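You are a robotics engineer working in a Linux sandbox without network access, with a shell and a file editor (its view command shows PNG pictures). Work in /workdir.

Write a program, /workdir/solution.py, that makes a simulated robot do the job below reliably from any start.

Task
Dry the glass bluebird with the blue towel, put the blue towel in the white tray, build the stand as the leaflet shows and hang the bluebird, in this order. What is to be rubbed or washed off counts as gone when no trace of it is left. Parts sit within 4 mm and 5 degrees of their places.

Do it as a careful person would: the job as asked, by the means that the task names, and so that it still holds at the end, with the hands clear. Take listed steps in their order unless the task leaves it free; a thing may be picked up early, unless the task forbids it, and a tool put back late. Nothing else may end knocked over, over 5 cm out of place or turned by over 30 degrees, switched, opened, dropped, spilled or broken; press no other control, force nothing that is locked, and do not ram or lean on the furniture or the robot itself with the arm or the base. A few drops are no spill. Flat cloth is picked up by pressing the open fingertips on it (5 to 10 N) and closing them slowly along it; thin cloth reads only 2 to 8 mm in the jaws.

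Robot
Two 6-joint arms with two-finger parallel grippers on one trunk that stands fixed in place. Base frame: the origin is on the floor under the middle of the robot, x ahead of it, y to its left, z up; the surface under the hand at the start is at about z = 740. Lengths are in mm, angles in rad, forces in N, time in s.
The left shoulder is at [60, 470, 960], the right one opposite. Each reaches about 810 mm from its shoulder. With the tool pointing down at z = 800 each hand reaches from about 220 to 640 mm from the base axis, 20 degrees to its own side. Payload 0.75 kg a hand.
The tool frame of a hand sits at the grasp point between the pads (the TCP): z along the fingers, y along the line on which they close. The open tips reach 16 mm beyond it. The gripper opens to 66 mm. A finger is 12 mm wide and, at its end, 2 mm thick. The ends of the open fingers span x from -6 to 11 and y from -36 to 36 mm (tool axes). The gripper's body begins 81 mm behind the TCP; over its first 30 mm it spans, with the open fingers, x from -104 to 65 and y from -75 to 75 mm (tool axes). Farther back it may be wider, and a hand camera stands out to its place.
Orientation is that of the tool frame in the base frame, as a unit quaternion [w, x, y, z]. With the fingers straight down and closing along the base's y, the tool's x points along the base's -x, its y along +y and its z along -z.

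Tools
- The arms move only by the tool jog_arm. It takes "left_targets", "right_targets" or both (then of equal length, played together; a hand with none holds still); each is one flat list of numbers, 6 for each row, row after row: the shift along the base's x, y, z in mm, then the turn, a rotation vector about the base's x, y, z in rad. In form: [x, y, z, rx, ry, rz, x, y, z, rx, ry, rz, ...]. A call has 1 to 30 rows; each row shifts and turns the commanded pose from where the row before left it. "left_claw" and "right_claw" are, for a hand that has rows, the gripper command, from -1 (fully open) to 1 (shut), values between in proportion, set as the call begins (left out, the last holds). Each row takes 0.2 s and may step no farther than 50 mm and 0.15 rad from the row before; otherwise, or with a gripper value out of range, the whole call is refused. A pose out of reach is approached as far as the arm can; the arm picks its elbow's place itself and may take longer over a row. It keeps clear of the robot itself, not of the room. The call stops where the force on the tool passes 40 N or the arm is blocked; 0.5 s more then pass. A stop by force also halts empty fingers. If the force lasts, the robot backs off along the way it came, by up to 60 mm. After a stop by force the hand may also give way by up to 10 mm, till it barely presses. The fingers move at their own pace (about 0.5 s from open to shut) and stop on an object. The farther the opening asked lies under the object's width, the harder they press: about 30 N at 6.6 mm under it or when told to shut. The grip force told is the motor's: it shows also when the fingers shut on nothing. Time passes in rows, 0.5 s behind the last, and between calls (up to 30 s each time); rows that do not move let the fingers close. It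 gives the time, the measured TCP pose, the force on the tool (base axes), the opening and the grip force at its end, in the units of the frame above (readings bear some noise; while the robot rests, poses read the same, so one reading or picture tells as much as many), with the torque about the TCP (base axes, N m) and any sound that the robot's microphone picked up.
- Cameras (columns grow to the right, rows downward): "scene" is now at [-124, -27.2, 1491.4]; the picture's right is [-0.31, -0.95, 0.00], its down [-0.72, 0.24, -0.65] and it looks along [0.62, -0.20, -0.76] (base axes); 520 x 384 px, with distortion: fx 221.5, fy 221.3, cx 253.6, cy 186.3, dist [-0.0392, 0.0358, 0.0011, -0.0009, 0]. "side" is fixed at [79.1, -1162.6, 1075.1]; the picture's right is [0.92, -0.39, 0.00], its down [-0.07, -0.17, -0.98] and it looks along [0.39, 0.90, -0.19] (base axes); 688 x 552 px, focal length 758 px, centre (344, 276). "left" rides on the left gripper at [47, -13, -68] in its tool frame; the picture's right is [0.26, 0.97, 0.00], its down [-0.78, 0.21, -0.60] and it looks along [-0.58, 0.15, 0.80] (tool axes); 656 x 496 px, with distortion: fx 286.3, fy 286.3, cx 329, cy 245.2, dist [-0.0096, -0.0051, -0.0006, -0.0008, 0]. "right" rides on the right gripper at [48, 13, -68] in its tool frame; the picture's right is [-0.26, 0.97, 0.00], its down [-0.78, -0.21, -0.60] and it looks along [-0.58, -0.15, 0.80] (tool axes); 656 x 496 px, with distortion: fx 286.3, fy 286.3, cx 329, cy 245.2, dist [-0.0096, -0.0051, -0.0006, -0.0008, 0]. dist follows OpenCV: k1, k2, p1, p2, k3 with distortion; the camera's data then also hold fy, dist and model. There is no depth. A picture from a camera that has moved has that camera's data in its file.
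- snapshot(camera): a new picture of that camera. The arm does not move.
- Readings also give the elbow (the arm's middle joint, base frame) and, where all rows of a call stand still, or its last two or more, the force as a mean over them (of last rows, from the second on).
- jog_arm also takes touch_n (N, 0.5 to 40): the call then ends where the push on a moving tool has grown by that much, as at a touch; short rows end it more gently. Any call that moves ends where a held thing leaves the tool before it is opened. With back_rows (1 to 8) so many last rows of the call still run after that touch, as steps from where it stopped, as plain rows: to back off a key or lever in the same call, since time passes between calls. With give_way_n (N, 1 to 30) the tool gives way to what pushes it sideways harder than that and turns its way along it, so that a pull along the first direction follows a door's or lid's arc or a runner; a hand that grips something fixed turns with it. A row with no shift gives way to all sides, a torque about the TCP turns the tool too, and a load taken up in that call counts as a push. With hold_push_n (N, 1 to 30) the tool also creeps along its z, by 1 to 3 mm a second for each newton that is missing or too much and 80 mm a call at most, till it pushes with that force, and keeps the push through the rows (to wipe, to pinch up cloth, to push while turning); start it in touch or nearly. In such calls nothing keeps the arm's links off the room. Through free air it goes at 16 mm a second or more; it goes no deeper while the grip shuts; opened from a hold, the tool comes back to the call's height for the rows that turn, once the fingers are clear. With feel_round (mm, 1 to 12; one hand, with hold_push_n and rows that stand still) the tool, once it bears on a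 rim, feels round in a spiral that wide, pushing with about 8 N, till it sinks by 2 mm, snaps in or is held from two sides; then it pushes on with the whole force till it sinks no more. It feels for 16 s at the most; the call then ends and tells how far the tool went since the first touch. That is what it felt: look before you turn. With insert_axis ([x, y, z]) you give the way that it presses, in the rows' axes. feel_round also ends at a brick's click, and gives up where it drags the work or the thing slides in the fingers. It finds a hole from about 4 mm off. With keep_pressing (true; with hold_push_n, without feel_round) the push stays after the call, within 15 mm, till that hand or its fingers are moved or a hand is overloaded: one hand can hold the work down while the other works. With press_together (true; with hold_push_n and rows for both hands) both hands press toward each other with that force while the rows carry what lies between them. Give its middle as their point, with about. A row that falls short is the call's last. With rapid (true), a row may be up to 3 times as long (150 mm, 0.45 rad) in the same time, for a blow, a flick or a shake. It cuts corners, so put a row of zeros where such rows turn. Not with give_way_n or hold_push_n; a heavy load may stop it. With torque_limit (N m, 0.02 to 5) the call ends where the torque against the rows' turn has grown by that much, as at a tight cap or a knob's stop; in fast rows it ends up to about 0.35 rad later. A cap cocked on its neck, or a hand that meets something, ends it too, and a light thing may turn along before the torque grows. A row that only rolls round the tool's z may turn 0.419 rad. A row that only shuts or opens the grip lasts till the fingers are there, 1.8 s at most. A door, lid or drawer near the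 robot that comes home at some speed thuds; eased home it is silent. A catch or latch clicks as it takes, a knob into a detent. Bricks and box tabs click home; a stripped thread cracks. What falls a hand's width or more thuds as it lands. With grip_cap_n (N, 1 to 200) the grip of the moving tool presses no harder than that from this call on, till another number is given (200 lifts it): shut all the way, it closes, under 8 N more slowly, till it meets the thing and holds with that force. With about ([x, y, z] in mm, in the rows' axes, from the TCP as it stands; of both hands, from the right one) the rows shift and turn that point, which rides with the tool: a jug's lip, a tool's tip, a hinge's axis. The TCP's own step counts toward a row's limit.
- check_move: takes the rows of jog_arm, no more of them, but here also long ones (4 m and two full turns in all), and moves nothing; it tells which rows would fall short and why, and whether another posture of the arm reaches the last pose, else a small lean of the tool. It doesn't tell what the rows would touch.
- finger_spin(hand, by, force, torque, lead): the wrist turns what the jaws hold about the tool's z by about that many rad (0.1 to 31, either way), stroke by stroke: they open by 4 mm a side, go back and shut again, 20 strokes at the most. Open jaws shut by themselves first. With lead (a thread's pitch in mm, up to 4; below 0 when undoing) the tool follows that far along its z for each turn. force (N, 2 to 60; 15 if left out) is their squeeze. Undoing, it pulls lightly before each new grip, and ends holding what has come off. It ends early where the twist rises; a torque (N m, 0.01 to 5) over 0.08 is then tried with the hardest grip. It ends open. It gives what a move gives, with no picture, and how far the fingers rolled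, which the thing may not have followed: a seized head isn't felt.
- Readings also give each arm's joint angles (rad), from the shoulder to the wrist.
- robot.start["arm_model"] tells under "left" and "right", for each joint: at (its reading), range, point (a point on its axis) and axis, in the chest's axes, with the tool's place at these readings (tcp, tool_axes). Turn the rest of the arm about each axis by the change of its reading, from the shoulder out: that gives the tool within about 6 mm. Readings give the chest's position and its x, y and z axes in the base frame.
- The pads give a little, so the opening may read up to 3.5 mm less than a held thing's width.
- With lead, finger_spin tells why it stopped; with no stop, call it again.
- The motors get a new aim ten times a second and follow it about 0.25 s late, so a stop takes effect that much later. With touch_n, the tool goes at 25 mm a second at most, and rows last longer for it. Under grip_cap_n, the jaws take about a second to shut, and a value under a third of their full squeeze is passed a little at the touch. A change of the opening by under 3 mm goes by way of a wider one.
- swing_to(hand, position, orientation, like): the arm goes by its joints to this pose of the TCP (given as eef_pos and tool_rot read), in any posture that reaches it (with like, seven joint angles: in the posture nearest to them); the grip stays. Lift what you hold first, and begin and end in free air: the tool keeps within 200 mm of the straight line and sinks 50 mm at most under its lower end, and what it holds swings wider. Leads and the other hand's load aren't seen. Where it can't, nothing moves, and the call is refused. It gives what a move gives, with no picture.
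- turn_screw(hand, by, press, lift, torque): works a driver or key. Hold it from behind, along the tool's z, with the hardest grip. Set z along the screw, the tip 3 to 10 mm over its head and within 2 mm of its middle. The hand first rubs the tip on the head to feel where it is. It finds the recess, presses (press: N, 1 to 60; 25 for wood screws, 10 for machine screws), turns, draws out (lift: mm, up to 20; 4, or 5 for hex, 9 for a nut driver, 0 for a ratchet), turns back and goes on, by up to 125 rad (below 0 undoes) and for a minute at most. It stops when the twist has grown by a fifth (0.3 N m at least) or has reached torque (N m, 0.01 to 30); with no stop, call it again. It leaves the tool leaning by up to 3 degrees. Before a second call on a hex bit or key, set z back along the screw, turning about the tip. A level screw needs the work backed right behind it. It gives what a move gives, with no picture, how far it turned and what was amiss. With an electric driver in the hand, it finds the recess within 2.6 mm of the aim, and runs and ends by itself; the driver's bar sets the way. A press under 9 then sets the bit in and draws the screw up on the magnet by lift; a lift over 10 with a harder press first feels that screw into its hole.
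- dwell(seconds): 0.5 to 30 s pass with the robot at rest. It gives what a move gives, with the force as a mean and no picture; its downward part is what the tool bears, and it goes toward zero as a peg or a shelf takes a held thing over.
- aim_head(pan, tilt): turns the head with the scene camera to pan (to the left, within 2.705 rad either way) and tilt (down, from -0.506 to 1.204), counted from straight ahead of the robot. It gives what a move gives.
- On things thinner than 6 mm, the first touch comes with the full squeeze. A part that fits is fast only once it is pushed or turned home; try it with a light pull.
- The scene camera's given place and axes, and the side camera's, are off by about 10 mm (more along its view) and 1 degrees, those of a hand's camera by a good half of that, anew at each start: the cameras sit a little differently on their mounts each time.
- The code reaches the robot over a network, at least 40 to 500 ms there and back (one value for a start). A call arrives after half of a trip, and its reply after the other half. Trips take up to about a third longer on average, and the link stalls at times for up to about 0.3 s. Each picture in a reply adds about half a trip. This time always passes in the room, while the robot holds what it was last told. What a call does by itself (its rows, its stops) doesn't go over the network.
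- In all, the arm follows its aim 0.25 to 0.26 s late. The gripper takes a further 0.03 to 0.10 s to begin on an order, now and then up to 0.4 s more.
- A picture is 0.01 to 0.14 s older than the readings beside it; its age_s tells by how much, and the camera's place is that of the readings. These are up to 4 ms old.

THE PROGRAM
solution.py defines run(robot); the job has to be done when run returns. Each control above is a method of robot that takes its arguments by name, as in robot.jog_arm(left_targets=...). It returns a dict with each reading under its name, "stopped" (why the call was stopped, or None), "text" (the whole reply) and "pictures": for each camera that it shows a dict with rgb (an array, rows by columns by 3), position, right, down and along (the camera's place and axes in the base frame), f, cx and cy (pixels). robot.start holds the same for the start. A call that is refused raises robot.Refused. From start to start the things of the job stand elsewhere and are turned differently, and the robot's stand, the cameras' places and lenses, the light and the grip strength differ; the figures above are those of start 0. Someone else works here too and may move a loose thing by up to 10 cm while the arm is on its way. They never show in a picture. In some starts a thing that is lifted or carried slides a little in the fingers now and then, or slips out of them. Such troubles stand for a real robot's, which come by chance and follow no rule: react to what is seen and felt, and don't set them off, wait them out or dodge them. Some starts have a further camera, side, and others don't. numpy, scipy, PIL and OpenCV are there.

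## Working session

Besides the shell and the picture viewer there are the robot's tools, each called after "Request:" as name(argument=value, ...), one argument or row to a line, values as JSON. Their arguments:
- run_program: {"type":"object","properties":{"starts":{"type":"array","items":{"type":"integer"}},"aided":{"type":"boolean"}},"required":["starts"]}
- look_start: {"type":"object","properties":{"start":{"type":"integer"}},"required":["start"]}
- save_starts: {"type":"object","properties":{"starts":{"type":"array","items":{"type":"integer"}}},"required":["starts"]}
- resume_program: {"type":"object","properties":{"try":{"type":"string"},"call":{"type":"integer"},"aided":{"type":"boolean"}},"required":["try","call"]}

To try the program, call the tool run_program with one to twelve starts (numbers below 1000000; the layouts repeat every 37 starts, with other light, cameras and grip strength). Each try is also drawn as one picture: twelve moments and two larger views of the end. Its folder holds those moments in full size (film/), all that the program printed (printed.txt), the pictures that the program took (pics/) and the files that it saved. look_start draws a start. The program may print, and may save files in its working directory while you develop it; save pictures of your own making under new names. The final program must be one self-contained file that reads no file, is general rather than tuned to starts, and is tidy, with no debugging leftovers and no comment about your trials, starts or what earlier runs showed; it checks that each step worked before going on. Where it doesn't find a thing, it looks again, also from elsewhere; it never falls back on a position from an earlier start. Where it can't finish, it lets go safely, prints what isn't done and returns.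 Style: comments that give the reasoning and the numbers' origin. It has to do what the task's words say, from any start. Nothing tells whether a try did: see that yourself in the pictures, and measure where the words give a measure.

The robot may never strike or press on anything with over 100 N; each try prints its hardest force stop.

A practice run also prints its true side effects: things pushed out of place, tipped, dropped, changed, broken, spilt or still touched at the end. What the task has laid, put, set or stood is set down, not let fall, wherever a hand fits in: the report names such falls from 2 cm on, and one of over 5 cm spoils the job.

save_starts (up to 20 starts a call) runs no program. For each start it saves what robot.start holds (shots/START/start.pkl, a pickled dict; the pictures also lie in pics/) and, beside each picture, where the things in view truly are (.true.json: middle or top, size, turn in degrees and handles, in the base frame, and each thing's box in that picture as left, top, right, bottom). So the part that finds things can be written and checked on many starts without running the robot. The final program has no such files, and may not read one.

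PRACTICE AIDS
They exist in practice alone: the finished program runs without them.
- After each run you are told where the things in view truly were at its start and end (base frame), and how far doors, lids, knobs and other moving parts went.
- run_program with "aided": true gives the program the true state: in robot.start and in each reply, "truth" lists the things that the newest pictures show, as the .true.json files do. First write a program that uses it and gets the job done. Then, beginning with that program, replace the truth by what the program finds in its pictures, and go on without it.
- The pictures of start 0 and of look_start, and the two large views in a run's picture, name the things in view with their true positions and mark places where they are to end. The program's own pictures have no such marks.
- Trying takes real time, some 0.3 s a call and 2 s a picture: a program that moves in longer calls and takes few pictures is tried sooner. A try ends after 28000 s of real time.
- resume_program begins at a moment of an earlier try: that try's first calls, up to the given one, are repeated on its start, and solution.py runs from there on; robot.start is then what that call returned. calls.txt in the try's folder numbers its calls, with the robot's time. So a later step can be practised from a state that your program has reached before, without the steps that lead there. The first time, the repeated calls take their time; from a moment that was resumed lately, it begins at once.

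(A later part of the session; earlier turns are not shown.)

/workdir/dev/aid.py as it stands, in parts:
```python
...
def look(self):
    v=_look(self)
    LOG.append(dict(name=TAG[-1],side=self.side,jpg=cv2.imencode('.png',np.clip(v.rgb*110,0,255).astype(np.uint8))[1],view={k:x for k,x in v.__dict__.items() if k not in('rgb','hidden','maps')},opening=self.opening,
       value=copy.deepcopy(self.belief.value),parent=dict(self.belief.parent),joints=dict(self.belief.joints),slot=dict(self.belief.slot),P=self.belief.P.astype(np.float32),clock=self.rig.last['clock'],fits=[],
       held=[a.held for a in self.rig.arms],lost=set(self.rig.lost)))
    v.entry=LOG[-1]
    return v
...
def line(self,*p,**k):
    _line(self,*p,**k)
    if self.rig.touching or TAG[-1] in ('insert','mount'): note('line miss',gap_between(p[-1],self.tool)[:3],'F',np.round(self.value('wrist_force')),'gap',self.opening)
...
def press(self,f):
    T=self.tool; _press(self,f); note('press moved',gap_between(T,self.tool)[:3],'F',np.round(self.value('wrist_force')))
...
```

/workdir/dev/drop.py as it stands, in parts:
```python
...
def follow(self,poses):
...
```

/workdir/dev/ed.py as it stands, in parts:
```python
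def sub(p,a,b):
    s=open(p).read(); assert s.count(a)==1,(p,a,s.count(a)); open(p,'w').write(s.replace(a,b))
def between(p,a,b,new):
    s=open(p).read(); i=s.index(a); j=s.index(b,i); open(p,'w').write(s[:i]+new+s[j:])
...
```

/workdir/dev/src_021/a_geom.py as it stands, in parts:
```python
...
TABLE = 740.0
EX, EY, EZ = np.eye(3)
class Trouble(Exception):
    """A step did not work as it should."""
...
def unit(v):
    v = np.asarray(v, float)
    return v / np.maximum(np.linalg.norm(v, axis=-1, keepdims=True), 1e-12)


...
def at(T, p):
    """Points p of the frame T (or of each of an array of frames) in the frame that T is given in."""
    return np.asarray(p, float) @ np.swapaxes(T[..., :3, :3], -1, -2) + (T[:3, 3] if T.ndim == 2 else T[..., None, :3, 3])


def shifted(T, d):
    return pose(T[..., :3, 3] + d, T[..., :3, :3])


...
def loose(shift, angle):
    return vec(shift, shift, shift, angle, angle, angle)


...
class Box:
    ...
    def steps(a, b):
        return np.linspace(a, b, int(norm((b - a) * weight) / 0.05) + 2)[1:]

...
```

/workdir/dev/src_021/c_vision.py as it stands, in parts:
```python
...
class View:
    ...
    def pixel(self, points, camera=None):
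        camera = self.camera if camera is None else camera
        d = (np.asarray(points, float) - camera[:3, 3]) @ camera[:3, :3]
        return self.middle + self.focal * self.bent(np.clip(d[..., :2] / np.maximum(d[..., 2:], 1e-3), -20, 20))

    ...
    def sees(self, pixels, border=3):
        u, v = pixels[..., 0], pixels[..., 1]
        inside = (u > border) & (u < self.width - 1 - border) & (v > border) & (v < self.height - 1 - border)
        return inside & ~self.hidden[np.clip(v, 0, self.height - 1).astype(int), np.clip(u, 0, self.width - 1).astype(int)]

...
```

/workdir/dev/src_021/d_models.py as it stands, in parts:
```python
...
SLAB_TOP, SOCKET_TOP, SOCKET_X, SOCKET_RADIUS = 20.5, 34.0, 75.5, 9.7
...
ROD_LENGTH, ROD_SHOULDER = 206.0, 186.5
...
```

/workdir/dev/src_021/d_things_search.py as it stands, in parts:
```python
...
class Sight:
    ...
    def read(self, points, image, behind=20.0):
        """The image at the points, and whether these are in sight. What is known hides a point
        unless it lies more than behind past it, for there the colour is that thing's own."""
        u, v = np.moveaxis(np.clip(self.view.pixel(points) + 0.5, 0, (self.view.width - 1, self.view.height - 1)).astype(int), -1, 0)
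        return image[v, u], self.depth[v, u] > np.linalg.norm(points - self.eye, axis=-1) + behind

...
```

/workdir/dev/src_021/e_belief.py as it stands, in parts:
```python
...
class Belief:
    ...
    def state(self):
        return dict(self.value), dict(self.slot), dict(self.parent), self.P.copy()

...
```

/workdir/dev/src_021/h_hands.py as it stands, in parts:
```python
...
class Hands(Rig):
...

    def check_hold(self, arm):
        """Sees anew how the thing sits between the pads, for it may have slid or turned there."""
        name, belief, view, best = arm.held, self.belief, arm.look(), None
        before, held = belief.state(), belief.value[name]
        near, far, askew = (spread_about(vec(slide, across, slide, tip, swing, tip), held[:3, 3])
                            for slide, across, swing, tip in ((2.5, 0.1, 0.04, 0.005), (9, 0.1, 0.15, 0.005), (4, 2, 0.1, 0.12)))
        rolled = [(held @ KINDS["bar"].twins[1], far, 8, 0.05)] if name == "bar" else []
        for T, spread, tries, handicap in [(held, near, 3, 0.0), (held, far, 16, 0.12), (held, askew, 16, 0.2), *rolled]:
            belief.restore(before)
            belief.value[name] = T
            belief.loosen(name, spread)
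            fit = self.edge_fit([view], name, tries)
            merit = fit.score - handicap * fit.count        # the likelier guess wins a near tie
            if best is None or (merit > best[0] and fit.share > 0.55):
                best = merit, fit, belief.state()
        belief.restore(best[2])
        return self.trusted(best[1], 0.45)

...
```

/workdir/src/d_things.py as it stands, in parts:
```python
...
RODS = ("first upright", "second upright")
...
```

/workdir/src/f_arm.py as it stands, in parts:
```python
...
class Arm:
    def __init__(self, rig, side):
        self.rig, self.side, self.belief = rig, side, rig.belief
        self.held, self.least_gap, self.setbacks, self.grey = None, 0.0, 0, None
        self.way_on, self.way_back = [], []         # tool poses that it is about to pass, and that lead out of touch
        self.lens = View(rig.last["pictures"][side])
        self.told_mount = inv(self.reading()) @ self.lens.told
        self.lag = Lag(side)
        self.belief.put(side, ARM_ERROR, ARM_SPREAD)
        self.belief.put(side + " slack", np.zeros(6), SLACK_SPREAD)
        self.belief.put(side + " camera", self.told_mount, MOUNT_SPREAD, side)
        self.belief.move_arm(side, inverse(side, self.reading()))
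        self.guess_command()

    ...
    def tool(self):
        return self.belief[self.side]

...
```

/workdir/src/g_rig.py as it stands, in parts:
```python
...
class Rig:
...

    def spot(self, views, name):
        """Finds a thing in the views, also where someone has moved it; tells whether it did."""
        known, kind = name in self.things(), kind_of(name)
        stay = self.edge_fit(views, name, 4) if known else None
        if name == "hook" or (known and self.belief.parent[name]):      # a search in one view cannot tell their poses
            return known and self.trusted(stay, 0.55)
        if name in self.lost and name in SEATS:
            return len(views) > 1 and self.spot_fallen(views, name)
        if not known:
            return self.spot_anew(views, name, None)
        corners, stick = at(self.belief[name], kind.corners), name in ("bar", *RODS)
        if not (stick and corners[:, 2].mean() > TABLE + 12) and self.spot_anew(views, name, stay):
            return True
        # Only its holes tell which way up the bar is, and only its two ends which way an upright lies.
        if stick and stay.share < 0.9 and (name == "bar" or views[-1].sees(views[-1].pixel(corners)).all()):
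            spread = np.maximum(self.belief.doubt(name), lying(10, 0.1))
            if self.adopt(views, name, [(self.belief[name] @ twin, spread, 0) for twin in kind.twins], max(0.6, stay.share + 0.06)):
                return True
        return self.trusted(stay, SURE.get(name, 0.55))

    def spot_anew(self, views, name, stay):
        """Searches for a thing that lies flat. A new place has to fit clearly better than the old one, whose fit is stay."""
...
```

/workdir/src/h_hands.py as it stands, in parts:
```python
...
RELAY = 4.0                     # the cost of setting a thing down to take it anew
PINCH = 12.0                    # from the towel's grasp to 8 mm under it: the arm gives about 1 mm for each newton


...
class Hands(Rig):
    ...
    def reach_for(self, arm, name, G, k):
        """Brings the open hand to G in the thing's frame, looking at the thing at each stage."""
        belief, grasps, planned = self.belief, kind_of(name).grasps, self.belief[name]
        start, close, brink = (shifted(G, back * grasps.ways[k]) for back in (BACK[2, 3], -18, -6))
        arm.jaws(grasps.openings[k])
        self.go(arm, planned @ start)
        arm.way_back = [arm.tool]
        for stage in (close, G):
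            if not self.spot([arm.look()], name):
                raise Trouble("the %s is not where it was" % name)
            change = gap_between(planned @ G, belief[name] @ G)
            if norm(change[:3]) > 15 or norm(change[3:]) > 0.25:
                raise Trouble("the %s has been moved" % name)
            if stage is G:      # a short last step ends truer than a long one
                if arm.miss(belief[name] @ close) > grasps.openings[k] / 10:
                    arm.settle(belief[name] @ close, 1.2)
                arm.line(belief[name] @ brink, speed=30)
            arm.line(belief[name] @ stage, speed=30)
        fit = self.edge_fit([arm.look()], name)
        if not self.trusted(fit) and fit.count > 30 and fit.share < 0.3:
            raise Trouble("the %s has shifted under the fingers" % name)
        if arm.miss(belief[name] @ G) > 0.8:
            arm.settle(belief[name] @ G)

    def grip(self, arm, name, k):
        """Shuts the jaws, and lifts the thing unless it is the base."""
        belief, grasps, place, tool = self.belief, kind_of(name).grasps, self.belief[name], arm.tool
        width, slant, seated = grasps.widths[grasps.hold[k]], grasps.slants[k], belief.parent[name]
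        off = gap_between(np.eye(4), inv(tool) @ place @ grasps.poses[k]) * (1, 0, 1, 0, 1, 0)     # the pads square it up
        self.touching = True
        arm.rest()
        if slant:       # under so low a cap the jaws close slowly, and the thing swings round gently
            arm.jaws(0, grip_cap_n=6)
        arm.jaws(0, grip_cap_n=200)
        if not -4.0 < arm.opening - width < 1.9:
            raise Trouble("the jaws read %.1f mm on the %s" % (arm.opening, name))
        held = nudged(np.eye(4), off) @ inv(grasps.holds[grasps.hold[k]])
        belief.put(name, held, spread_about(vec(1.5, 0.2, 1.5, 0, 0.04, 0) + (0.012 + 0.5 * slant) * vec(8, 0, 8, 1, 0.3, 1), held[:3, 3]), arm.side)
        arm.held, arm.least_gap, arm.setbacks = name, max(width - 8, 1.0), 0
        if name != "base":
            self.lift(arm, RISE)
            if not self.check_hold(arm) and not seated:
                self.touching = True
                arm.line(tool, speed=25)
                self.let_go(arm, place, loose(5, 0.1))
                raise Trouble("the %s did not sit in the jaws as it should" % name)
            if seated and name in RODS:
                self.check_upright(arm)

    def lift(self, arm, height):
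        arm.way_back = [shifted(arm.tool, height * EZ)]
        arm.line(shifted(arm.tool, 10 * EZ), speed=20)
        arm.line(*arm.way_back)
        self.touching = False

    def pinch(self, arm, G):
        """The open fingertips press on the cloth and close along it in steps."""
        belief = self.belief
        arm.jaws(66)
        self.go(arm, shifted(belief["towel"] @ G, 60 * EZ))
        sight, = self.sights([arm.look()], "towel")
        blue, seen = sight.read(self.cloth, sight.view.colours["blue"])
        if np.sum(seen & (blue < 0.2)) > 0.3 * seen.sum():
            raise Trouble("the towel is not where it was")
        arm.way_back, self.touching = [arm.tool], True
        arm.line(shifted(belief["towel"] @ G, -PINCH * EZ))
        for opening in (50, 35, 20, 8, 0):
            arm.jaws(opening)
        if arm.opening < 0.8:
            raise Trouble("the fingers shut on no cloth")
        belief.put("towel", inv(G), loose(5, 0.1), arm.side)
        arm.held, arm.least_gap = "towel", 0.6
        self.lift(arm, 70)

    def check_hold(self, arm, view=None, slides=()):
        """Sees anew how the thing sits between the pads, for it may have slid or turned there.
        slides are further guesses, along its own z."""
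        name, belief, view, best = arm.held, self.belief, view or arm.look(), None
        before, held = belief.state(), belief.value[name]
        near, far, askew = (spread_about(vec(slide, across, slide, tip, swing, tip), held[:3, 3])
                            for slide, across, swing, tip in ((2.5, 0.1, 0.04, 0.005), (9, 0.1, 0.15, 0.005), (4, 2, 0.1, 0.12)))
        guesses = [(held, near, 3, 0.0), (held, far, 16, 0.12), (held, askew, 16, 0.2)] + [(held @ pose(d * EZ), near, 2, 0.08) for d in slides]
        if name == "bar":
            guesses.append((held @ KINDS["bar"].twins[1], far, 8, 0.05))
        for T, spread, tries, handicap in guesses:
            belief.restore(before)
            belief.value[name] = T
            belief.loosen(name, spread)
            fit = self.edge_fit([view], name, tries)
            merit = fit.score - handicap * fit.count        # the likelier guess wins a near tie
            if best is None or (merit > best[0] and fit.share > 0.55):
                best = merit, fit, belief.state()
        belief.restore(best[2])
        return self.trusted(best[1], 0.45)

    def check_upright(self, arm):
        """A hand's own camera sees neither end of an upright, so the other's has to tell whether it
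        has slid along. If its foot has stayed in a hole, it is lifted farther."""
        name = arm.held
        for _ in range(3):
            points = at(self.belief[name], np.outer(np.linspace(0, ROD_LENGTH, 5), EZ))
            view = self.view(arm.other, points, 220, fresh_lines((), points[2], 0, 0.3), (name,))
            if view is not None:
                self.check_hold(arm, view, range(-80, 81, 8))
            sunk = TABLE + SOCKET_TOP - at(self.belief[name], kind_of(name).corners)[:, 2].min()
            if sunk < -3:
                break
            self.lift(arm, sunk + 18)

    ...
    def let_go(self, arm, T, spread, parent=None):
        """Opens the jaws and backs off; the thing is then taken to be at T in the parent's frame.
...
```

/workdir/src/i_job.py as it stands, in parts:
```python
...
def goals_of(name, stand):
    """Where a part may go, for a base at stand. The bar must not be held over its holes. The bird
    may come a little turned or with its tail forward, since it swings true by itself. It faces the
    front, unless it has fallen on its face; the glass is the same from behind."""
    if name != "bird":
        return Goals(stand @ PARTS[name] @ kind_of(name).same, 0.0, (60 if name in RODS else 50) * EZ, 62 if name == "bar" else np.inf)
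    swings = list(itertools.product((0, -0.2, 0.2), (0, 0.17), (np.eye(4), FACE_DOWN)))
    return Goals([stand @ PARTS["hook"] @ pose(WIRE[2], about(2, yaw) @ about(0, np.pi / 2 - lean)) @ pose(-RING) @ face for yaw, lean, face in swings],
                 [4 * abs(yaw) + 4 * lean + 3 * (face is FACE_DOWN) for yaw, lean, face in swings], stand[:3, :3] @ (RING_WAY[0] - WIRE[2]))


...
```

```bash
cd /workdir && cat src/d_things.py && cat dev/ideal.py
```

```text
# ----------------------------------------------------------------------------------------------
# How the things can be held. A grasp is the tool's pose in the thing's frame.
# ----------------------------------------------------------------------------------------------
PAD_X = 3.5         # the middle of the pads, along the tool's x


def degrees(*a):
    return np.radians(np.arange(*a))


def leaning(tilt, toward, down=-EZ):
    return np.cos(tilt) * down + np.sin(tilt) * toward


class Grasps:
    """Each entry: the point between the pads, the line on which they close, the way the fingers
    point, how far the tips reach past that point, the thing's width there, and a cost. That gives
    two holds. poses are all the ways for the open hand to stand, and hold tells what each leads to.
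    With slants it may stand askew, which reaches farther; the pads then square the thing up as they
    close. It opens by play more than the width, or where room is short by only TIGHT, and always
    comes along the thing's faces. give is by how much the hold may be shallower than it should.
    The open fingers must clear the boxes in spare, and slant_cost weighs standing askew."""

    def __init__(self, entries, slants=(), play=16.0, give=0.0, spare=(), slant_cost=1.5):
        point, closing, way, depth, width, cost = (np.repeat(column, 2, axis=0) for column in zip(*entries))
        closing = unit(closing) * np.resize((1, -1), len(cost))[:, None]
        lean, twist, room = np.array([(*slant, room) for slant in ((0, 0), *slants) for room in (play, TIGHT)[:1 + (give > 0)]]).T
        R = np.stack([np.cross(closing, way), closing, way], -1)[:, None] @ about(0, lean) @ about(2, twist)
        poses = pose(point[:, None] - PAD_X * R[..., 0] - (16 - depth)[:, None, None] * R[..., 2], R)
        self.holds, self.widths, self.hold_costs, self.play, self.give = poses[:, 0], width, cost, play, give
        self.poses, self.hold = poses.reshape(-1, 4, 4), np.repeat(np.arange(len(cost)), len(room))
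        self.ways, self.slants = way[self.hold], np.tile(np.hypot(lean, twist), len(cost))
        self.costs = (cost[:, None] + 1.5 * (room < play)).ravel() + slant_cost * (1 + 2 * self.slants) * (self.slants > 0)
        self.openings = (width[:, None] + room + 14 * (np.abs(lean) + np.abs(twist))).ravel()      # 14 mm: about a pad's diagonal
        self.opening = width.max() + play
        if spare:
            self.costs[clearance(moved_balls(self.poses, finger_balls(self.openings)), spare) < 0.7] = np.inf

    def over(self, place, floor):
        """The tool poses for a thing at place, each raised as far as it must and may be to keep the
        fingertips 0.8 mm over the floor, and these rises."""
        T = place @ self.poses
        up = np.c_[T[:, 2, 0], -np.abs(T[:, 2, 1]), T[:, 2, 2]]         # for the lower finger
        lowest = T[:, 2, 3] + up[:, 1] * self.openings / 2 + (up @ FINGER_BALLS[:, :3].T - FINGER_BALLS[:, 3]).min(1)
        rise = np.clip(floor + 0.8 - lowest, 0, self.give)
        return shifted(T, rise[:, None] * EZ), rise


HOOK_SOLIDS = [Box((-6.7, -6.7, 0), (6.7, 6.7, CUBE)), Box((-3, -3, -PEG), (3, 3, 0)),
               Box((-1.1, -20, 5.1), (1.1, -6.7, 7.3)), Box((-1.5, -43, 0), (1.5, -20, 7.5))]
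TIGHT = 6.0
SLANTS = [np.radians((lean, twist)) for lean in (-26, -13, 0, 13, 26) for twist in (-24, -12, 0, 12, 24) if lean or twist]


def rod_grasps():
    """A little above the middle. The shallow ones are for a rod that lies on the table; held far from
    its middle, that swings down between the pads."""
    deep = [(110, tilt, 10, 0) for tilt in degrees(45, 106, 15)]
    shallow = [(z, tilt, 3.5 - 5.5 * abs(np.cos(tilt)), 1.5 + ((z - 100) / 22) ** 2) for z in (35, 70, 100, 130, 165) for tilt in degrees(30, 151, 20)]
    return Grasps([(z * EZ, heading(a + np.pi / 2), leaning(tilt, heading(a)), depth, 9.5, 0.4 * abs(tilt - 1.3) + cost)
                   for a in degrees(0, 360, 15) for z, tilt, depth, cost in deep + shallow], np.radians([(0, -20), (0, 20)]), give=1.5)


def bar_grasps():
    return Grasps([(vec(x, 0, 0), np.cross(down, EX), leaning(tilt, EX, down), 4.5 - 1.5 * abs(tilt), 15.6, 0.5 * abs(tilt) + abs(x) / 60 + abs(down[1]))
                   for tilt in degrees(-60, 61, 12) for x in (-80, -40, 0, 40, 80) for down in (EZ, -EZ, EY, -EY)], SLANTS, give=5.0)


def hook_grasps():
    """By the cube's two free sides; else by its front and back, with the tips stopping 2.3 to 3.6 mm
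    short of the wire's axis so as to get 5 mm of the cube; else, only to move it, by the peg. It is so
    light that a fingertip easily flips it, above all one that stands askew."""
    sides = [(vec(0, 0, 8), EX, leaning(tilt, EY), 4, 13.6, 0.3 * abs(tilt)) for tilt in degrees(-180, 180, 8)]
    front = [(WIRE[0] * EZ, EY, leaning(tilt, EX), -np.clip(extent - 5, 2.3, 3.6), 13.6, 1.5 + 0.25 * (10 - extent))
             for tilt in degrees(-180, 180, 8) for extent in [abs(6.7 * np.sin(tilt)) + abs(1.05 + 7.25 * np.cos(tilt))]]
    peg = [(vec(0, 0, -11), closing, leaning(tilt, np.cross(closing, EZ), EZ), 3, 5.8, 1.5) for closing in (EX, EY) for tilt in degrees(-96, 97, 8)]
    return Grasps(sides + front + peg, SLANTS, 14.0, 3.0, HOOK_SOLIDS, 4.5)


def bird_grasps():
    """By its rim, from either face, between two points that face each other. Best is across the tail's
    root, with one pad in the notch behind it and one on the belly; the others are for a bird that has
    fallen. The lower corner of a leaning fingertip is aimed at the points, 1 mm over what the bird lies on."""
    pairs = [((-7, -30), (36.5, -30), 0), ((-29, 27), (-29, -3.5), 3), ((-8.5, -35), (34.5, -57), 4), ((-11.5, 35), (14, 41), 4),
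             ((-38, 30), (-45, 3), 4), ((-25, -67), (3, -70), 4)]
    entries = []
    for (a, b, cost), down, tilt in itertools.product(pairs, (-EZ, EZ), degrees(-50, 51, 10)):
        a, b = vec(*a, 2.5), vec(*b, 2.5)
        along = np.cross(EZ, unit(b - a))
        entries.append(((a + b) / 2 + 5.2 * np.sin(tilt) * along, b - a, leaning(tilt, along, down),
                        (1.5 - 4 * abs(np.sin(tilt))) / np.cos(tilt), norm(b - a), cost + abs(tilt) + 6 * tilt ** 2))
    return Grasps(entries, play=10.0, give=0.8)


def base_grasps():
    """The slab is too wide for the jaws, so the base is held by a socket; the tips stay 2.5 mm off the slab."""
    return Grasps([(vec(x, 0, 29), heading(a + np.pi / 2), leaning(tilt, heading(a)), (6 - 5 * np.sin(tilt)) / np.cos(tilt), 2 * SOCKET_RADIUS, 0.5 * tilt)
                   for x in (-SOCKET_X, SOCKET_X) for a in degrees(0, 360, 15) for tilt in degrees(0, 46, 15)])


def towel_grasps():
    """In its middle, with the lower corner of the fingertips 4 mm over what it lies on."""
    return Grasps([(vec(0, 0, 4 + 5 * np.sin(tilt)), heading(a + np.pi / 2), leaning(tilt, heading(a)), 0, 2, 1.5 * tilt + 0.2 * abs(np.sin(a)))
                   for a in degrees(0, 360, 15) for tilt in degrees(0, 41, 10)], play=64.0)


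# ----------------------------------------------------------------------------------------------
# What the things look like from afar: groups of points that should show a colour class, or not
# ----------------------------------------------------------------------------------------------
def grid(xs, ys, z):
    return np.array([(x, y, z) for x in xs for y in ys], float)


def border(x0, x1, y0, y1, z, step):
    corners = np.array([(x0, y0, z), (x1, y0, z), (x1, y1, z), (x0, y1, z)], float)
    return np.vstack([spaced(a, b, step) for a, b in zip(corners, np.roll(corners, -1, 0))])


def ring(centre, radius, n):
    return np.array([centre + radius * heading(a) for a in np.arange(n) * 2 * np.pi / n])


def pane_middles(contrast):
    return np.array([0.35 * corners[k] + 0.65 * corners.mean(0) for c, corners in PANES if c is contrast for k in (0, len(corners) // 2)])


def on_sheet(points):
    return at(SHEET_FRAME, points[:, [0, 2, 1]])


SHEET_FRAME = pose(R=about(0, -np.arctan2(LEAFLET_TOP[1], LEAFLET_TOP[2])))
LOOKS = {
    "base": [("warm", grid(range(-28, 29, 14), (-35, -27), SLAB_TOP)), ("dark", border(-92, 92, -17, 38, SLAB_TOP, 22)),
             ("warm", np.vstack([ring(vec(x, 0, SOCKET_TOP), 7, 6) for x in (-SOCKET_X, SOCKET_X)])),
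             ("not dark", border(-116, 116, -61, 61, 10, 24))],
    "upright": [("brass", spaced(vec(0, 0, 0), vec(0, 0, ROD_LENGTH), 10)),
                ("not brass", np.vstack([spaced(vec(0, y, 0), vec(0, y, ROD_LENGTH), 30) for y in (-13, 13)]))],
    "holder": [("warm", border(-13, 120, -9, 9, 30, 16)), ("not warm", border(-38, 145, -36, 36, 18, 20)),
               *[("warm", spaced(vec(x, 0, 60), vec(x, 0, 180), 15)) for x in HOLDER_HOLES]],
    "bar": [("warm", border(-86, 86, -4, 4, 4, 12)), ("not warm", border(-103, 103, -21, 21, 0, 14))],
    "cube": [("brass", np.vstack([np.zeros(3), ring(0, 4.5, 6)])), ("not brass", ring(0, 19, 14))],
    "bird": [("navy", pane_middles(BLUE)), ("warm", pane_middles(WARM)), ("not dark", pane_middles(BRIGHT)),
             ("not navy", border(-62, 56, -90, 78, BIRD_FACE, 24))],
    "tray": [("white", grid(range(-75, 76, 25), range(-60, 61, 24), 5)), ("not white", border(-108, 108, -96, 96, 12, 22))],
    "leaflet": [("dark", on_sheet(grid(range(70, 181, 22), (50, 92), 0))), ("dark", on_sheet(spaced(vec(-68, 54, 0), vec(10, 34, 0), 12))),
                ("white", on_sheet(border(-195, 195, 14, 285, 0, 25))), ("white", on_sheet(grid((-98, 34), range(20, 121, 20), 0))),
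                ("not white", np.vstack([grid(range(-200, 201, 40), (-18,), 0), grid((-232, 232), range(-5, 36, 10), 0)]))],
}


class Kind:
    """rests: the ways it may lie on the table. same: the turns that leave it the same. twins: the
    poses that only look so from afar. covers: the solids whose colours might be taken for another thing's."""

    def __init__(self, edges=(), solids=(), grasps=None, rests=(np.eye(4),), same=(np.eye(3),), twins=(), covers=slice(None)):
        self.edges, self.solids, self.grasps, self.rests, self.twins = edges, solids, grasps, np.array(rests), (np.eye(4), *twins)
        self.same, self.covers = pose(R=np.array(same)), solids[covers]
        self.balls = np.vstack([np.zeros((0, 4))] + [box.balls() for box in solids])
        self.corners = np.vstack([np.zeros((0, 3))] + [at(box.frame, box.half * list(itertools.product((-1, 1), repeat=3))) for box in solids])


# The hook lies as an arch on its peg and wire (leaning by 32 degrees), on a side, on its back or on its head.
HOOK_RESTS = [pose((0, 0, 16.8), about(0, 0.56)), pose((0, 0, 6.9), about(1, np.pi / 2)), pose((0, 0, 6.9), about(1, -np.pi / 2)),
              pose((0, 0, 6.9), about(0, -np.pi / 2)), pose((0, 0, CUBE), about(0, np.pi))]
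FACE_DOWN = pose(RING, about(1, np.pi)) @ pose(-RING)       # the bird turned over about its ring
KINDS = {
    "base": Kind(BASE, [Box((-100, -45, 0), (100, 45, SLAB_TOP)), Box((-36, -41, 19), (36, -21, 21))]
                 + [Box((x - 9.7, -9.7, SLAB_TOP), (x + 9.7, 9.7, SOCKET_TOP)) for x in (-SOCKET_X, SOCKET_X)], base_grasps(), covers=slice(1, None)),
    "upright": Kind(ROD, [Box((-4.5, -4.5, z), (4.5, 4.5, z + ROD_LENGTH / 2)) for z in (0, ROD_LENGTH / 2)], rod_grasps(),
                    [pose((-ROD_LENGTH / 2, 0, 4.7), about(1, np.pi / 2))], about(2, degrees(0, 360, 15)), [pose((0, 0, ROD_LENGTH), about(0, np.pi))]),
    "holder": Kind(HOLDER, [Box((-19, -16, 0), (126, 16, HOLDER_TOP))]),
    "bar": Kind(BAR, [Box((x, -8, -8), (x + 90, 8, 8)) for x in (-90, 0)], bar_grasps(),
                [pose((0, 0, BAR_HALF), about(0, a)) for a in (0, 0, 0, np.pi / 2)],
                [about(2, a) @ about(0, b) for a in (0, np.pi) for b in (0, np.pi)], [pose(R=about(0, np.pi / 2))]),
    "hook": Kind(HOOK, HOOK_SOLIDS, hook_grasps(), HOOK_RESTS),
    "bird": Kind(BIRD, [Box((-53, -12, 0), (47, 36, 5)), Box((-8, 36, 0), (22, 66, 5)), Box((-7, 66, 1), (6, 82, 4)),
                        Box((-3, -46, 0), (33, -12, 5)), Box((-25, -82, 0), (33, -46, 5))], bird_grasps(), [np.eye(4), FACE_DOWN]),
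    "block": Kind(BLOCK, [Box((-39, -70, 0), (39, 56, BLOCK_TOP))]),
    "tray": Kind(TRAY, [Box((-96, -83, 0), (96, 83, 4))] + [Box((x - 5, -83, 0), (x + 5, 83, 24)) for x in (-91, 91)]
                 + [Box((-96, y - 5, 0), (96, y + 5, 24)) for y in (-78, 78)], twins=[pose(R=about(2, np.pi / 2))], covers=slice(0)),
    "towel": Kind((), [Box((-75, -85, 0), (75, 85, 20))], towel_grasps(), covers=slice(0)),
    "leaflet": Kind(LEAFLET, [Box((-LEAFLET_HALF, -3, 0), (LEAFLET_HALF, 60, norm(LEAFLET_TOP)), SHEET_FRAME)]),
}
KINDS.update({"finger%+d" % s: Kind(FINGERS[s]) for s in (-1, 1)})


# The parts' places in the base's frame, in the leaflet's order. An upright sinks 30 mm into its
# socket, the bar rests on the uprights' shoulders and the hook points to the name plate's side.
RODS = ("first upright", "second upright")
SEAT = 4.0
BAR_HEIGHT = SEAT + ROD_SHOULDER + BAR_HALF
PARTS = {RODS[0]: pose((-SOCKET_X, 0, SEAT)), RODS[1]: pose((SOCKET_X, 0, SEAT)), "bar": pose((0, 0, BAR_HEIGHT)),
         "hook": pose((0, 0, BAR_HEIGHT + BAR_HALF))}
RING_DROP = 4.9     # the ring is 12 mm wide inside and the wire 2.2 mm thick
# How things sit in one another: the pose, its spread (from the play in the joint) and the parent.
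SEATS = {**{rod: (PARTS[rod], vec(0.2, 0.2, 0.2, 0.012, 0.012, 0.001), "base") for rod in RODS},
         "bar": (PARTS["bar"], vec(2, 2, 0.7, 0.02, 0.005, 0.02), "base"),
         "hook": (pose((0, 0, BAR_HALF)), vec(0.3, 0.3, 0.5, 0.03, 0.03, 0.05), "bar"),
         "bird": (pose(WIRE[2] - RING_DROP * EZ, about(0, np.pi / 2)) @ pose(-RING), spread_about(vec(1.5, 1.5, 1, 0.08, 0.08, 0.2), -RING[1] * EZ), "hook")}
STORED = {rod: (pose((x, 0, HOLDER_FLOOR)), vec(0.7, 0.7, 0.3, 0.012, 0.012, 0.001), "holder") for rod, x in zip(RODS, HOLDER_HOLES[::-1])}


def kind_of(name):
    return KINDS[name.split()[-1]]
# the whole program on an ideal robot with no vision: tests planning only. usage: ideal.py LAYOUTS...  (trace in dev/ideal/L.txt)
exec(open('/workdir/dev/sim.py').read())
import traceback
LAG_WIDTH[:]=0; LAG_SAG[:]=0; LAG_LOCAL[:]=1e-6; ARM_ERROR[:]=0
class Ideal(FakeRobot):
    def __init__(s):
        super().__init__(); s.now={k:v for k,v in s.start.items() if k!='pictures'}; s.width=0; s.T={}
        for h in SHOULDER: s.place(h,HOME[h])
        s.start={**s.now,'pictures':s.start['pictures']}
        s.mount={h:inv(read_pose(pickle.load(open('/workdir/shots/0/start.pkl','rb')),h))@View(s.start['pictures'][h]).told for h in SHOULDER}
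        s.start['pictures']={h:s.snapshot(h)['pictures'][h] for h in SHOULDER}
    def place(s,h,T):
        s.T[h]=T; x,y,z,w=Rotation.from_matrix(T[:3,:3]).as_quat(); s.now[h+'_eef_pos']=T[:3,3]; s.now[h+'_tool_rot']=[w,x,y,z]
    def jog_arm(s,**a):
        for h in SHOULDER:
            for r in np.reshape(a.get(h+'_targets',[]),(-1,6)):
                assert norm(r[:3])<=50 and norm(r[3:])<=.15
                s.place(h,nudged(s.T[h],r)); s.now['clock']+=.2
            if h+'_claw' in a: s.now[h+'_finger_gap']=max(33*(1-a[h+'_claw']),s.width if a[h+'_claw']==1 else 0)
        s.now['clock']+=.8
        return {**s.now,'stopped':None,'text':''}
    def snapshot(s,camera):
        C=s.T[camera]@s.mount[camera]; s.now['clock']+=.5
        return {'pictures':{camera:{**s.start['pictures'][camera],'position':C[:3,3],'right':C[:3,0],'down':C[:3,1],'along':C[:3,2]}}}
FakeRobot=Ideal
src=open('/workdir/dev/aid.py').read()
Arm.look=lambda self: (self.rig.robot.now.update(clock=self.rig.robot.now['clock']+.5),type('V',(),dict(name=self.side+' camera',camera=self.belief[self.side+' camera']))())[1]
Job.survey=lambda s:None
def _find(s,views,name): s.note(name); s.cloth=at(s.belief['towel'],grid((-20,20),(-20,20),0)); return True
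Job.find=Job.spot=_find; Job.match=lambda *a:True; Job.check_hold=lambda *a:True; Job.keep=lambda s,v:(setattr(v,'number',1e9),v)[1]
Job.wet_panes=lambda s:0; Job.edge_fit=lambda *a:type('F',(),dict(count=0,share=0,logs=[]))()
Belief.between=lambda s,*a:np.eye(3)*.1
_take=Job.take
def take(s,arm,name,k):
    G=kind_of(name).grasps; s.robot.width=G.widths[G.hold[k]]; _take(s,arm,name,k)
Job.take=take
class S:
    view=type('V',(),dict(colours={'blue':0}))
    def read(s,p,i): return np.ones(len(p)),np.ones(len(p),bool)
Job.sights=lambda *a:[S()]
_l=Arm.line
def l(s,*p,**k): _l(s,*[shifted(T,4*EZ) if s.held=='bird' and s.rig.touching and T[2,3]<s.tool[2,3]-10 else T for T in p],**k)
Arm.line=l
_view=Job.view
def view(s,arm,*a,**k):
    v=_view(s,arm,*a,**k)
    if v is None: note('NO VIEW',arm.side)
    elif TAG[-1]=='line_up':
        d=v.camera[:3,3]-a[0].mean(0); note('watch from %.0f az %.0f el %.0f'%(norm(d),np.degrees(np.arctan2(d[1],d[0])),np.degrees(np.arcsin(d[2]/norm(d)))))
    return v
Job.view=view
_look0=Arm.look; _line0=Arm.line
exec(src); Arm.look=_look0; Arm.line=_line0
os.makedirs('/workdir/dev/ideal',exist_ok=True)
_Job=Job
for s in map(int,sys.argv[1:]):
    Job=_Job; job=make(s); TRACE.clear(); RIG[:]=[job]; CALLS.clear(); TAG[:]=['']; t0=time.time(); Job=lambda r:job
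    print('== layout',s,flush=True)
    try: _run(None)
    except Exception: traceback.print_exc()
    open('/workdir/dev/ideal/%d.txt'%s,'w').write('\n'.join(TRACE)+'\n')
    print('   clock %.0f cpu %.0f takes'%(job.last['clock'],time.time()-t0),' '.join(t.split()[3]+t.split()[4] for t in TRACE if t.split()[2]=='take'),'stand',sh(job.belief['base']),flush=True)
```

```bash
cd /workdir && cp -r src dev/src_026 && cat > /tmp/e.py <<'EOF'
exec(open('dev/ed.py').read())
# 1. twin test only when locating
sub(G,'''        corners, stick = at(self.belief[name], kind.corners), name in ("bar", *RODS)
        if not (stick and corners[:, 2].mean() > TABLE + 12) and self.spot_anew(views, name, stay):
            return True
        # Only its holes tell which way up the bar is, and only its two ends which way an upright lies.
        if stick and stay.share < 0.9 and (name == "bar" or views[-1].sees(views[-1].pixel(corners)).all()):
''','''        corners, stick = at(self.belief[name], kind.corners), name in ("bar", *RODS)
        if not (stick and corners[:, 2].mean() > TABLE + 12) and self.spot_anew(views, name, stay):
            return True
        # Only its holes tell which way up the bar is, and only its two ends which way an upright lies.
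        if stick and whole and stay.share < 0.9:
''')
sub(G,'''    def spot(self, views, name):
        """Finds a thing in the views, also where someone has moved it; tells whether it did."""''',
'''    def spot(self, views, name, whole=True):
        """Finds a thing in views of the whole or of a part of it, also where someone has moved it;
        tells whether it did."""''')
sub(H,'''            if not self.spot([arm.look()], name):''','''            if not self.spot([arm.look()], name, whole=False):''')
# 2. uprights are checked by the other hand
between(H,'''    def check_hold(self, arm, view=None, slides=()):''','''        before, held = belief.state()''','''    def check_hold(self, arm):
        """Sees anew how the thing sits between the pads, for it may have slid or turned there. A hand's
        own camera sees neither end of an upright, so the other hand looks at that, best along the line
        about which it swings."""
        name, belief, view, slides, best = arm.held, self.belief, None, (), None
        if name in RODS:
            arm.way_on = [shifted(arm.tool, rise * EZ) for rise in (-60, 50)]
            view = self.view(arm.other, at(belief[name], np.outer(np.linspace(0, ROD_LENGTH, 5), EZ)), 220,
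                             lambda lines: np.abs(unit(lines) @ arm.tool[:3, 1]) - 4 * np.abs(unit(lines)[:, 2] - 0.3), (name,))
            if view is None:
                return True
            slides = range(-80, 81, 8)
        view = view or arm.look()
''')
between(H,'''    def check_upright(self, arm):''','''            sunk = TABLE + SOCKET_TOP''','''    def pull_clear(self, arm):
        """An upright that has slid in the jaws may still have its foot in a hole; it is then lifted farther."""
        name = arm.held
        for _ in range(3):
            self.check_hold(arm)
''')
sub(H,'''            if not self.check_hold(arm) and not seated:
                self.touching = True
                arm.line(tool, speed=25)
                self.let_go(arm, place, loose(5, 0.1))
                raise Trouble("the %s did not sit in the jaws as it should" % name)
            if seated and name in RODS:
                self.check_upright(arm)
''','''            if seated and name in RODS:
                self.pull_clear(arm)
            elif not self.check_hold(arm) and not seated:
                self.touching = True
                arm.line(tool, speed=25)
                self.let_go(arm, place, loose(5, 0.1))
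                raise Trouble("the %s did not sit in the jaws as it should" % name)
''')
sub(J,'''                self.check_upright(arm)''','''                self.pull_clear(arm)''')
sub(F,'''        self.way_back = []
        self.follow(dense''','''        self.way_back, self.way_on = [], []
        self.follow(dense''')
# 3. towel pinch
sub(H,'''PINCH = 12.0                    # from the towel's grasp to 8 mm under it: the arm gives about 1 mm for each newton
''','')
sub(H,'''        """The open fingertips press on the cloth and close along it in steps."""''','''        """The open fingertips press on the cloth with 8 N, a little more after each failure, and close
        along it in steps. The first push takes up what gap is left, the second sets the force."""''')
sub(H,'''        arm.line(shifted(belief["towel"] @ G, -PINCH * EZ))
''','''        arm.line(shifted(belief["towel"] @ G, -4 * EZ))
        for _ in range(2):
            arm.press(min(7 + self.failed["towel"].sum(), 12))
''')
# 5. bird
sub(J,'''    """Where a part may go, for a base at stand. The bar must not be held over its holes. The bird
    may come a little turned or with its tail forward, since it swings true by itself. It faces the
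    front, unless it has fallen on its face; the glass is the same from behind."""''',
'''    """Where a part may go, for a base at stand. The bar must not be held over its holes. The bird may
    come with its tail forward, since it swings plumb by itself; it stays turned as it is hung, so that is
    a last resort. It faces the front, unless it has fallen on its face; the glass is the same from behind."""''')
sub(J,'[4 * abs(yaw) + 4 * lean','[15 * abs(yaw) + 4 * lean')
sub('dev/aid.py','check_upright','pull_clear')
EOF
python3 /tmp/e.py && sh dev/mk.sh && sed -n '/def check_hold/,/def tool_for/p' src/h_hands.py; cat dev/slide.py; cat dev/drop.py
```

```text
    def check_hold(self, arm):
        """Sees anew how the thing sits between the pads, for it may have slid or turned there. A hand's
        own camera sees neither end of an upright, so the other hand looks at that, best along the line
        about which it swings."""
        name, belief, view, slides, best = arm.held, self.belief, None, (), None
        if name in RODS:
            arm.way_on = [shifted(arm.tool, rise * EZ) for rise in (-60, 50)]
            view = self.view(arm.other, at(belief[name], np.outer(np.linspace(0, ROD_LENGTH, 5), EZ)), 220,
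                             lambda lines: np.abs(unit(lines) @ arm.tool[:3, 1]) - 4 * np.abs(unit(lines)[:, 2] - 0.3), (name,))
            if view is None:
                return True
            slides = range(-80, 81, 8)
        view = view or arm.look()
        before, held = belief.state(), belief.value[name]
        near, far, askew = (spread_about(vec(slide, across, slide, tip, swing, tip), held[:3, 3])
                            for slide, across, swing, tip in ((2.5, 0.1, 0.04, 0.005), (9, 0.1, 0.15, 0.005), (4, 2, 0.1, 0.12)))
        guesses = [(held, near, 3, 0.0), (held, far, 16, 0.12), (held, askew, 16, 0.2)] + [(held @ pose(d * EZ), near, 2, 0.08) for d in slides]
        if name == "bar":
            guesses.append((held @ KINDS["bar"].twins[1], far, 8, 0.05))
        for T, spread, tries, handicap in guesses:
            belief.restore(before)
            belief.value[name] = T
            belief.loosen(name, spread)
            fit = self.edge_fit([view], name, tries)
            merit = fit.score - handicap * fit.count        # the likelier guess wins a near tie
            if best is None or (merit > best[0] and fit.share > 0.55):
                best = merit, fit, belief.state()
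        belief.restore(best[2])
        return self.trusted(best[1], 0.45)

    def pull_clear(self, arm):
        """An upright that has slid in the jaws may still have its foot in a hole; it is then lifted farther."""
        name = arm.held
        for _ in range(3):
            self.check_hold(arm)
            sunk = TABLE + SOCKET_TOP - at(self.belief[name], kind_of(name).corners)[:, 2].min()
            if sunk < -3:
                break
            self.lift(arm, sunk + 18)

    def tool_for(self, arm, place):
_lift=Job.lift; DONE=set()
def lift(self,arm,height):
    if arm.held in RODS and arm.held not in DONE:
        DONE.add(arm.held); d=34 if arm.held==RODS[0] else 20
        note('FAKE SLIDE',d)
        arm.jaws(14); arm.line(shifted(arm.tool,d*EZ),speed=20); arm.jaws(0); height-=d
    _lift(self,arm,height)
Job.lift=lift
def _run(robot):
    job=Job(robot); job.attempt(job.survey); job.site=job.belief['base']
    for r in RODS: job.attempt(job.mount,r)
    job.withdraw()

# practice only: lets each part fall once on its way, to rehearse finding and picking it up again
DROPS={'towel':1,RODS[0]:1,RODS[1]:1,'bar':1,'hook':1,'bird':1}; DR=[]; TRUTH={}
_follow=Arm.follow; _travel=Arm.travel; INTRAVEL=[0]
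def travel(self,*a,**k):
    INTRAVEL[0]=1
    try: return _travel(self,*a,**k)
    finally: INTRAVEL[0]=0
def follow(self,poses):
    if not DR: DR.append(np.random.default_rng(int(abs(sum(self.rig.robot.start['left_eef_pos'])*10))))
    if INTRAVEL[0] and DROPS.get(self.held) and TAG[-1] in ('insert','mount','wipe') and len(poses)>5:
        DROPS[self.held]-=1; name=self.held
        _follow(self,poses[:int(len(poses)*DR[0].uniform(.25,.85))+1])
        note('DROP',name,show(self.belief[name]))
        self.jaws(min(66,self.opening+25)); self.jaws(0)
        raise Trouble('still held')
    _follow(self,poses)
Arm.travel=travel; Arm.follow=follow
_look2=Arm.look
def look2(self):
    r=self.rig.robot
    class Spy:
        def __getattr__(s,n): return getattr(r,n)
        def snapshot(s,**a):
            o=r.snapshot(**a); TRUTH['now']=o.get('truth',[]); return o
    self.rig.robot=Spy()
    try: v=_look2(self)
    finally: self.rig.robot=r
    LOG[-1]['truth']=TRUTH['now']
    return v
Arm.look=look2
_grip=Job.grip
def grip(self,arm,name,k):
    T=self.belief[name]; key={'bird':'bluebird'}.get(name,name.split()[-1]); c=at(T,(kind_of(name).corners.min(0)+kind_of(name).corners.max(0))/2)
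    t=TRUTH['now']; t=t.get('things',[]) if isinstance(t,dict) else t
    for x in t:
        if key in x['name'] and 'leaflet' not in x['name'] and norm(np.array(x.get('centre',x.get('top')))-c)<70:
            note('TRUE',x.get('centre',x.get('top')),'yaw',x.get('yaw'),'tilt',x.get('tilt'),'BELIEF',c,'up',T[2,:3].round(2).tolist(),'open %.0f'%kind_of(name).grasps.openings[k])
    _grip(self,arm,name,k)
Job.grip=grip
```

```bash
cd /workdir && cat dev/sim.py | head -60; (timeout 500 python3 dev/ideal.py 25 & timeout 500 python3 dev/ideal.py 0; wait) 2>&1 | tail -20
```

```text
# offline planning tests on the true layouts (no robot)
exec(open('/workdir/dev/dv.py').read())
import json,time
class FakeRobot:
    Refused=KeyError
    def __init__(s): s.start=pickle.load(open('/workdir/shots/0/start.pkl','rb'))
def truth(s):
    T={}
    for f in glob.glob(f'/workdir/shots/{s}/pics/*.true.json')+glob.glob(f'/workdir/shots/{s+37}/pics/*.true.json'):
        for t in json.load(open(f))['things']: T[(t['name'],round(t.get('centre',t.get('top'))[1]/30) if 'upright' in t['name'] else 0)]=t
    return list(T.values())
def true_poses(truth):
    out={}
    for t in truth:
        n=t['name']; c=np.array(t.get('centre',t.get('top',[0,0,0])),float); yaw=np.radians(t.get('yaw',0)); tilt=t.get('tilt',0)
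        R=about(2,yaw)@about(0,np.radians(tilt))
        if n=='slate stand base': out['base']=flat(*c[:2],yaw)
        if n=='glass bluebird': out['bird']=flat(*c[:2],yaw,785); out['block']=flat(*c[:2],yaw)
        if n=='dish': out['tray']=flat(*c[:2],yaw)
        if n=='blue towel': out['towel']=flat(*c[:2],0)
        if n=='oak cross bar': out['bar']=pose(c,R)
        if n=='brass hook':
            if 80<tilt<120: R=about(2,yaw)@about(1,np.pi/2)
            out['hook']=pose(c-R@vec(0,-18,-1),R)
        if n=='bluebird stand leaflet': out['leaflet']=flat(*(c-R@vec(0,96,0))[:2],yaw)
    b=out['bird'][:3,3]; out['holder']=flat(b[0]+104,b[1]-400,-np.pi/2)
    out.setdefault('leaflet',flat(max(b[0]+175,out['base'][0,3]+85),b[1]-220,-np.pi/2))
    out.setdefault('hook',flat(638,-357,0)@HOOK_RESTS[3])
    return out
def make(s):
    job=Job(FakeRobot()); b=job.belief
    for arm in job.arms: b.value[arm.side]=0*ARM_ERROR; b.joints[arm.side]=inverse(arm.side,HOME[arm.side])
    for n,T in true_poses(truth(s)).items(): b.put(n,T,lying(1,.01)); job.note(n)
    for rod,x in zip(RODS,HOLDER_HOLES[::-1]): b.put(rod,pose((x,0,4)),lying(1,.01),'holder')
    job.low[1]=min(job.low[1],b['bird'][1,3]-685)
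    return job
def sh(T): return '(%.0f,%.0f;%.0f)'%(*T[:2,3],np.degrees(yaw_of(T)))
TypeError: _find() got an unexpected keyword argument 'whole'
   clock 191 cpu 13 takes Ltowel Rtowel Rbase stand (585,-95;-76)
Traceback (most recent call last):
  File "/workdir/dev/ideal.py", line 59, in <module>
    try: _run(None)
         ~~~~^^^^^^
  File "SRC", line 2741, in run
  File "SRC", line 2718, in attempt
  File "<string>", line 51, in g
  File "SRC", line 2571, in place_base
  File "<string>", line 51, in g
  File "SRC", line 2535, in drag
  File "<string>", line 51, in g
  File "/workdir/dev/ideal.py", line 35, in take
    G=kind_of(name).grasps; s.robot.width=G.widths[G.hold[k]]; _take(s,arm,name,k)
                                                               ~~~~~^^^^^^^^^^^^^^
  File "SRC", line 2120, in take
  File "SRC", line 2132, in reach_for
TypeError: _find() got an unexpected keyword argument 'whole'
   clock 181 cpu 15 takes Ltowel Rtowel Lbase stand (554,-45;80)
```

```bash
cd /workdir && sed -i 's/def _find(s,views,name): /def _find(s,views,name,whole=True): /' dev/ideal.py && (timeout 500 python3 dev/ideal.py 25 & timeout 500 python3 dev/ideal.py 0; wait) 2>&1 | tail -20
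```

```text
== layout 0
== layout 25
   clock 546 cpu 32 takes Ltowel Rtowel Lbase Rfirst Rsecond Rbar Rhook Lbird stand (409,-22;155)
   clock 624 cpu 51 takes Ltowel Rtowel Rbase Rbase Rfirst Rsecond Rbar Rhook Rhook Lbird stand (403,-41;-66)
```

```bash
cd /workdir && (nice -n 19 python3 dev/ideal.py $(seq 1 24) $(seq 26 36) > /tmp/ideal_all.txt 2>&1 &) ; echo started
```

```text
started
```

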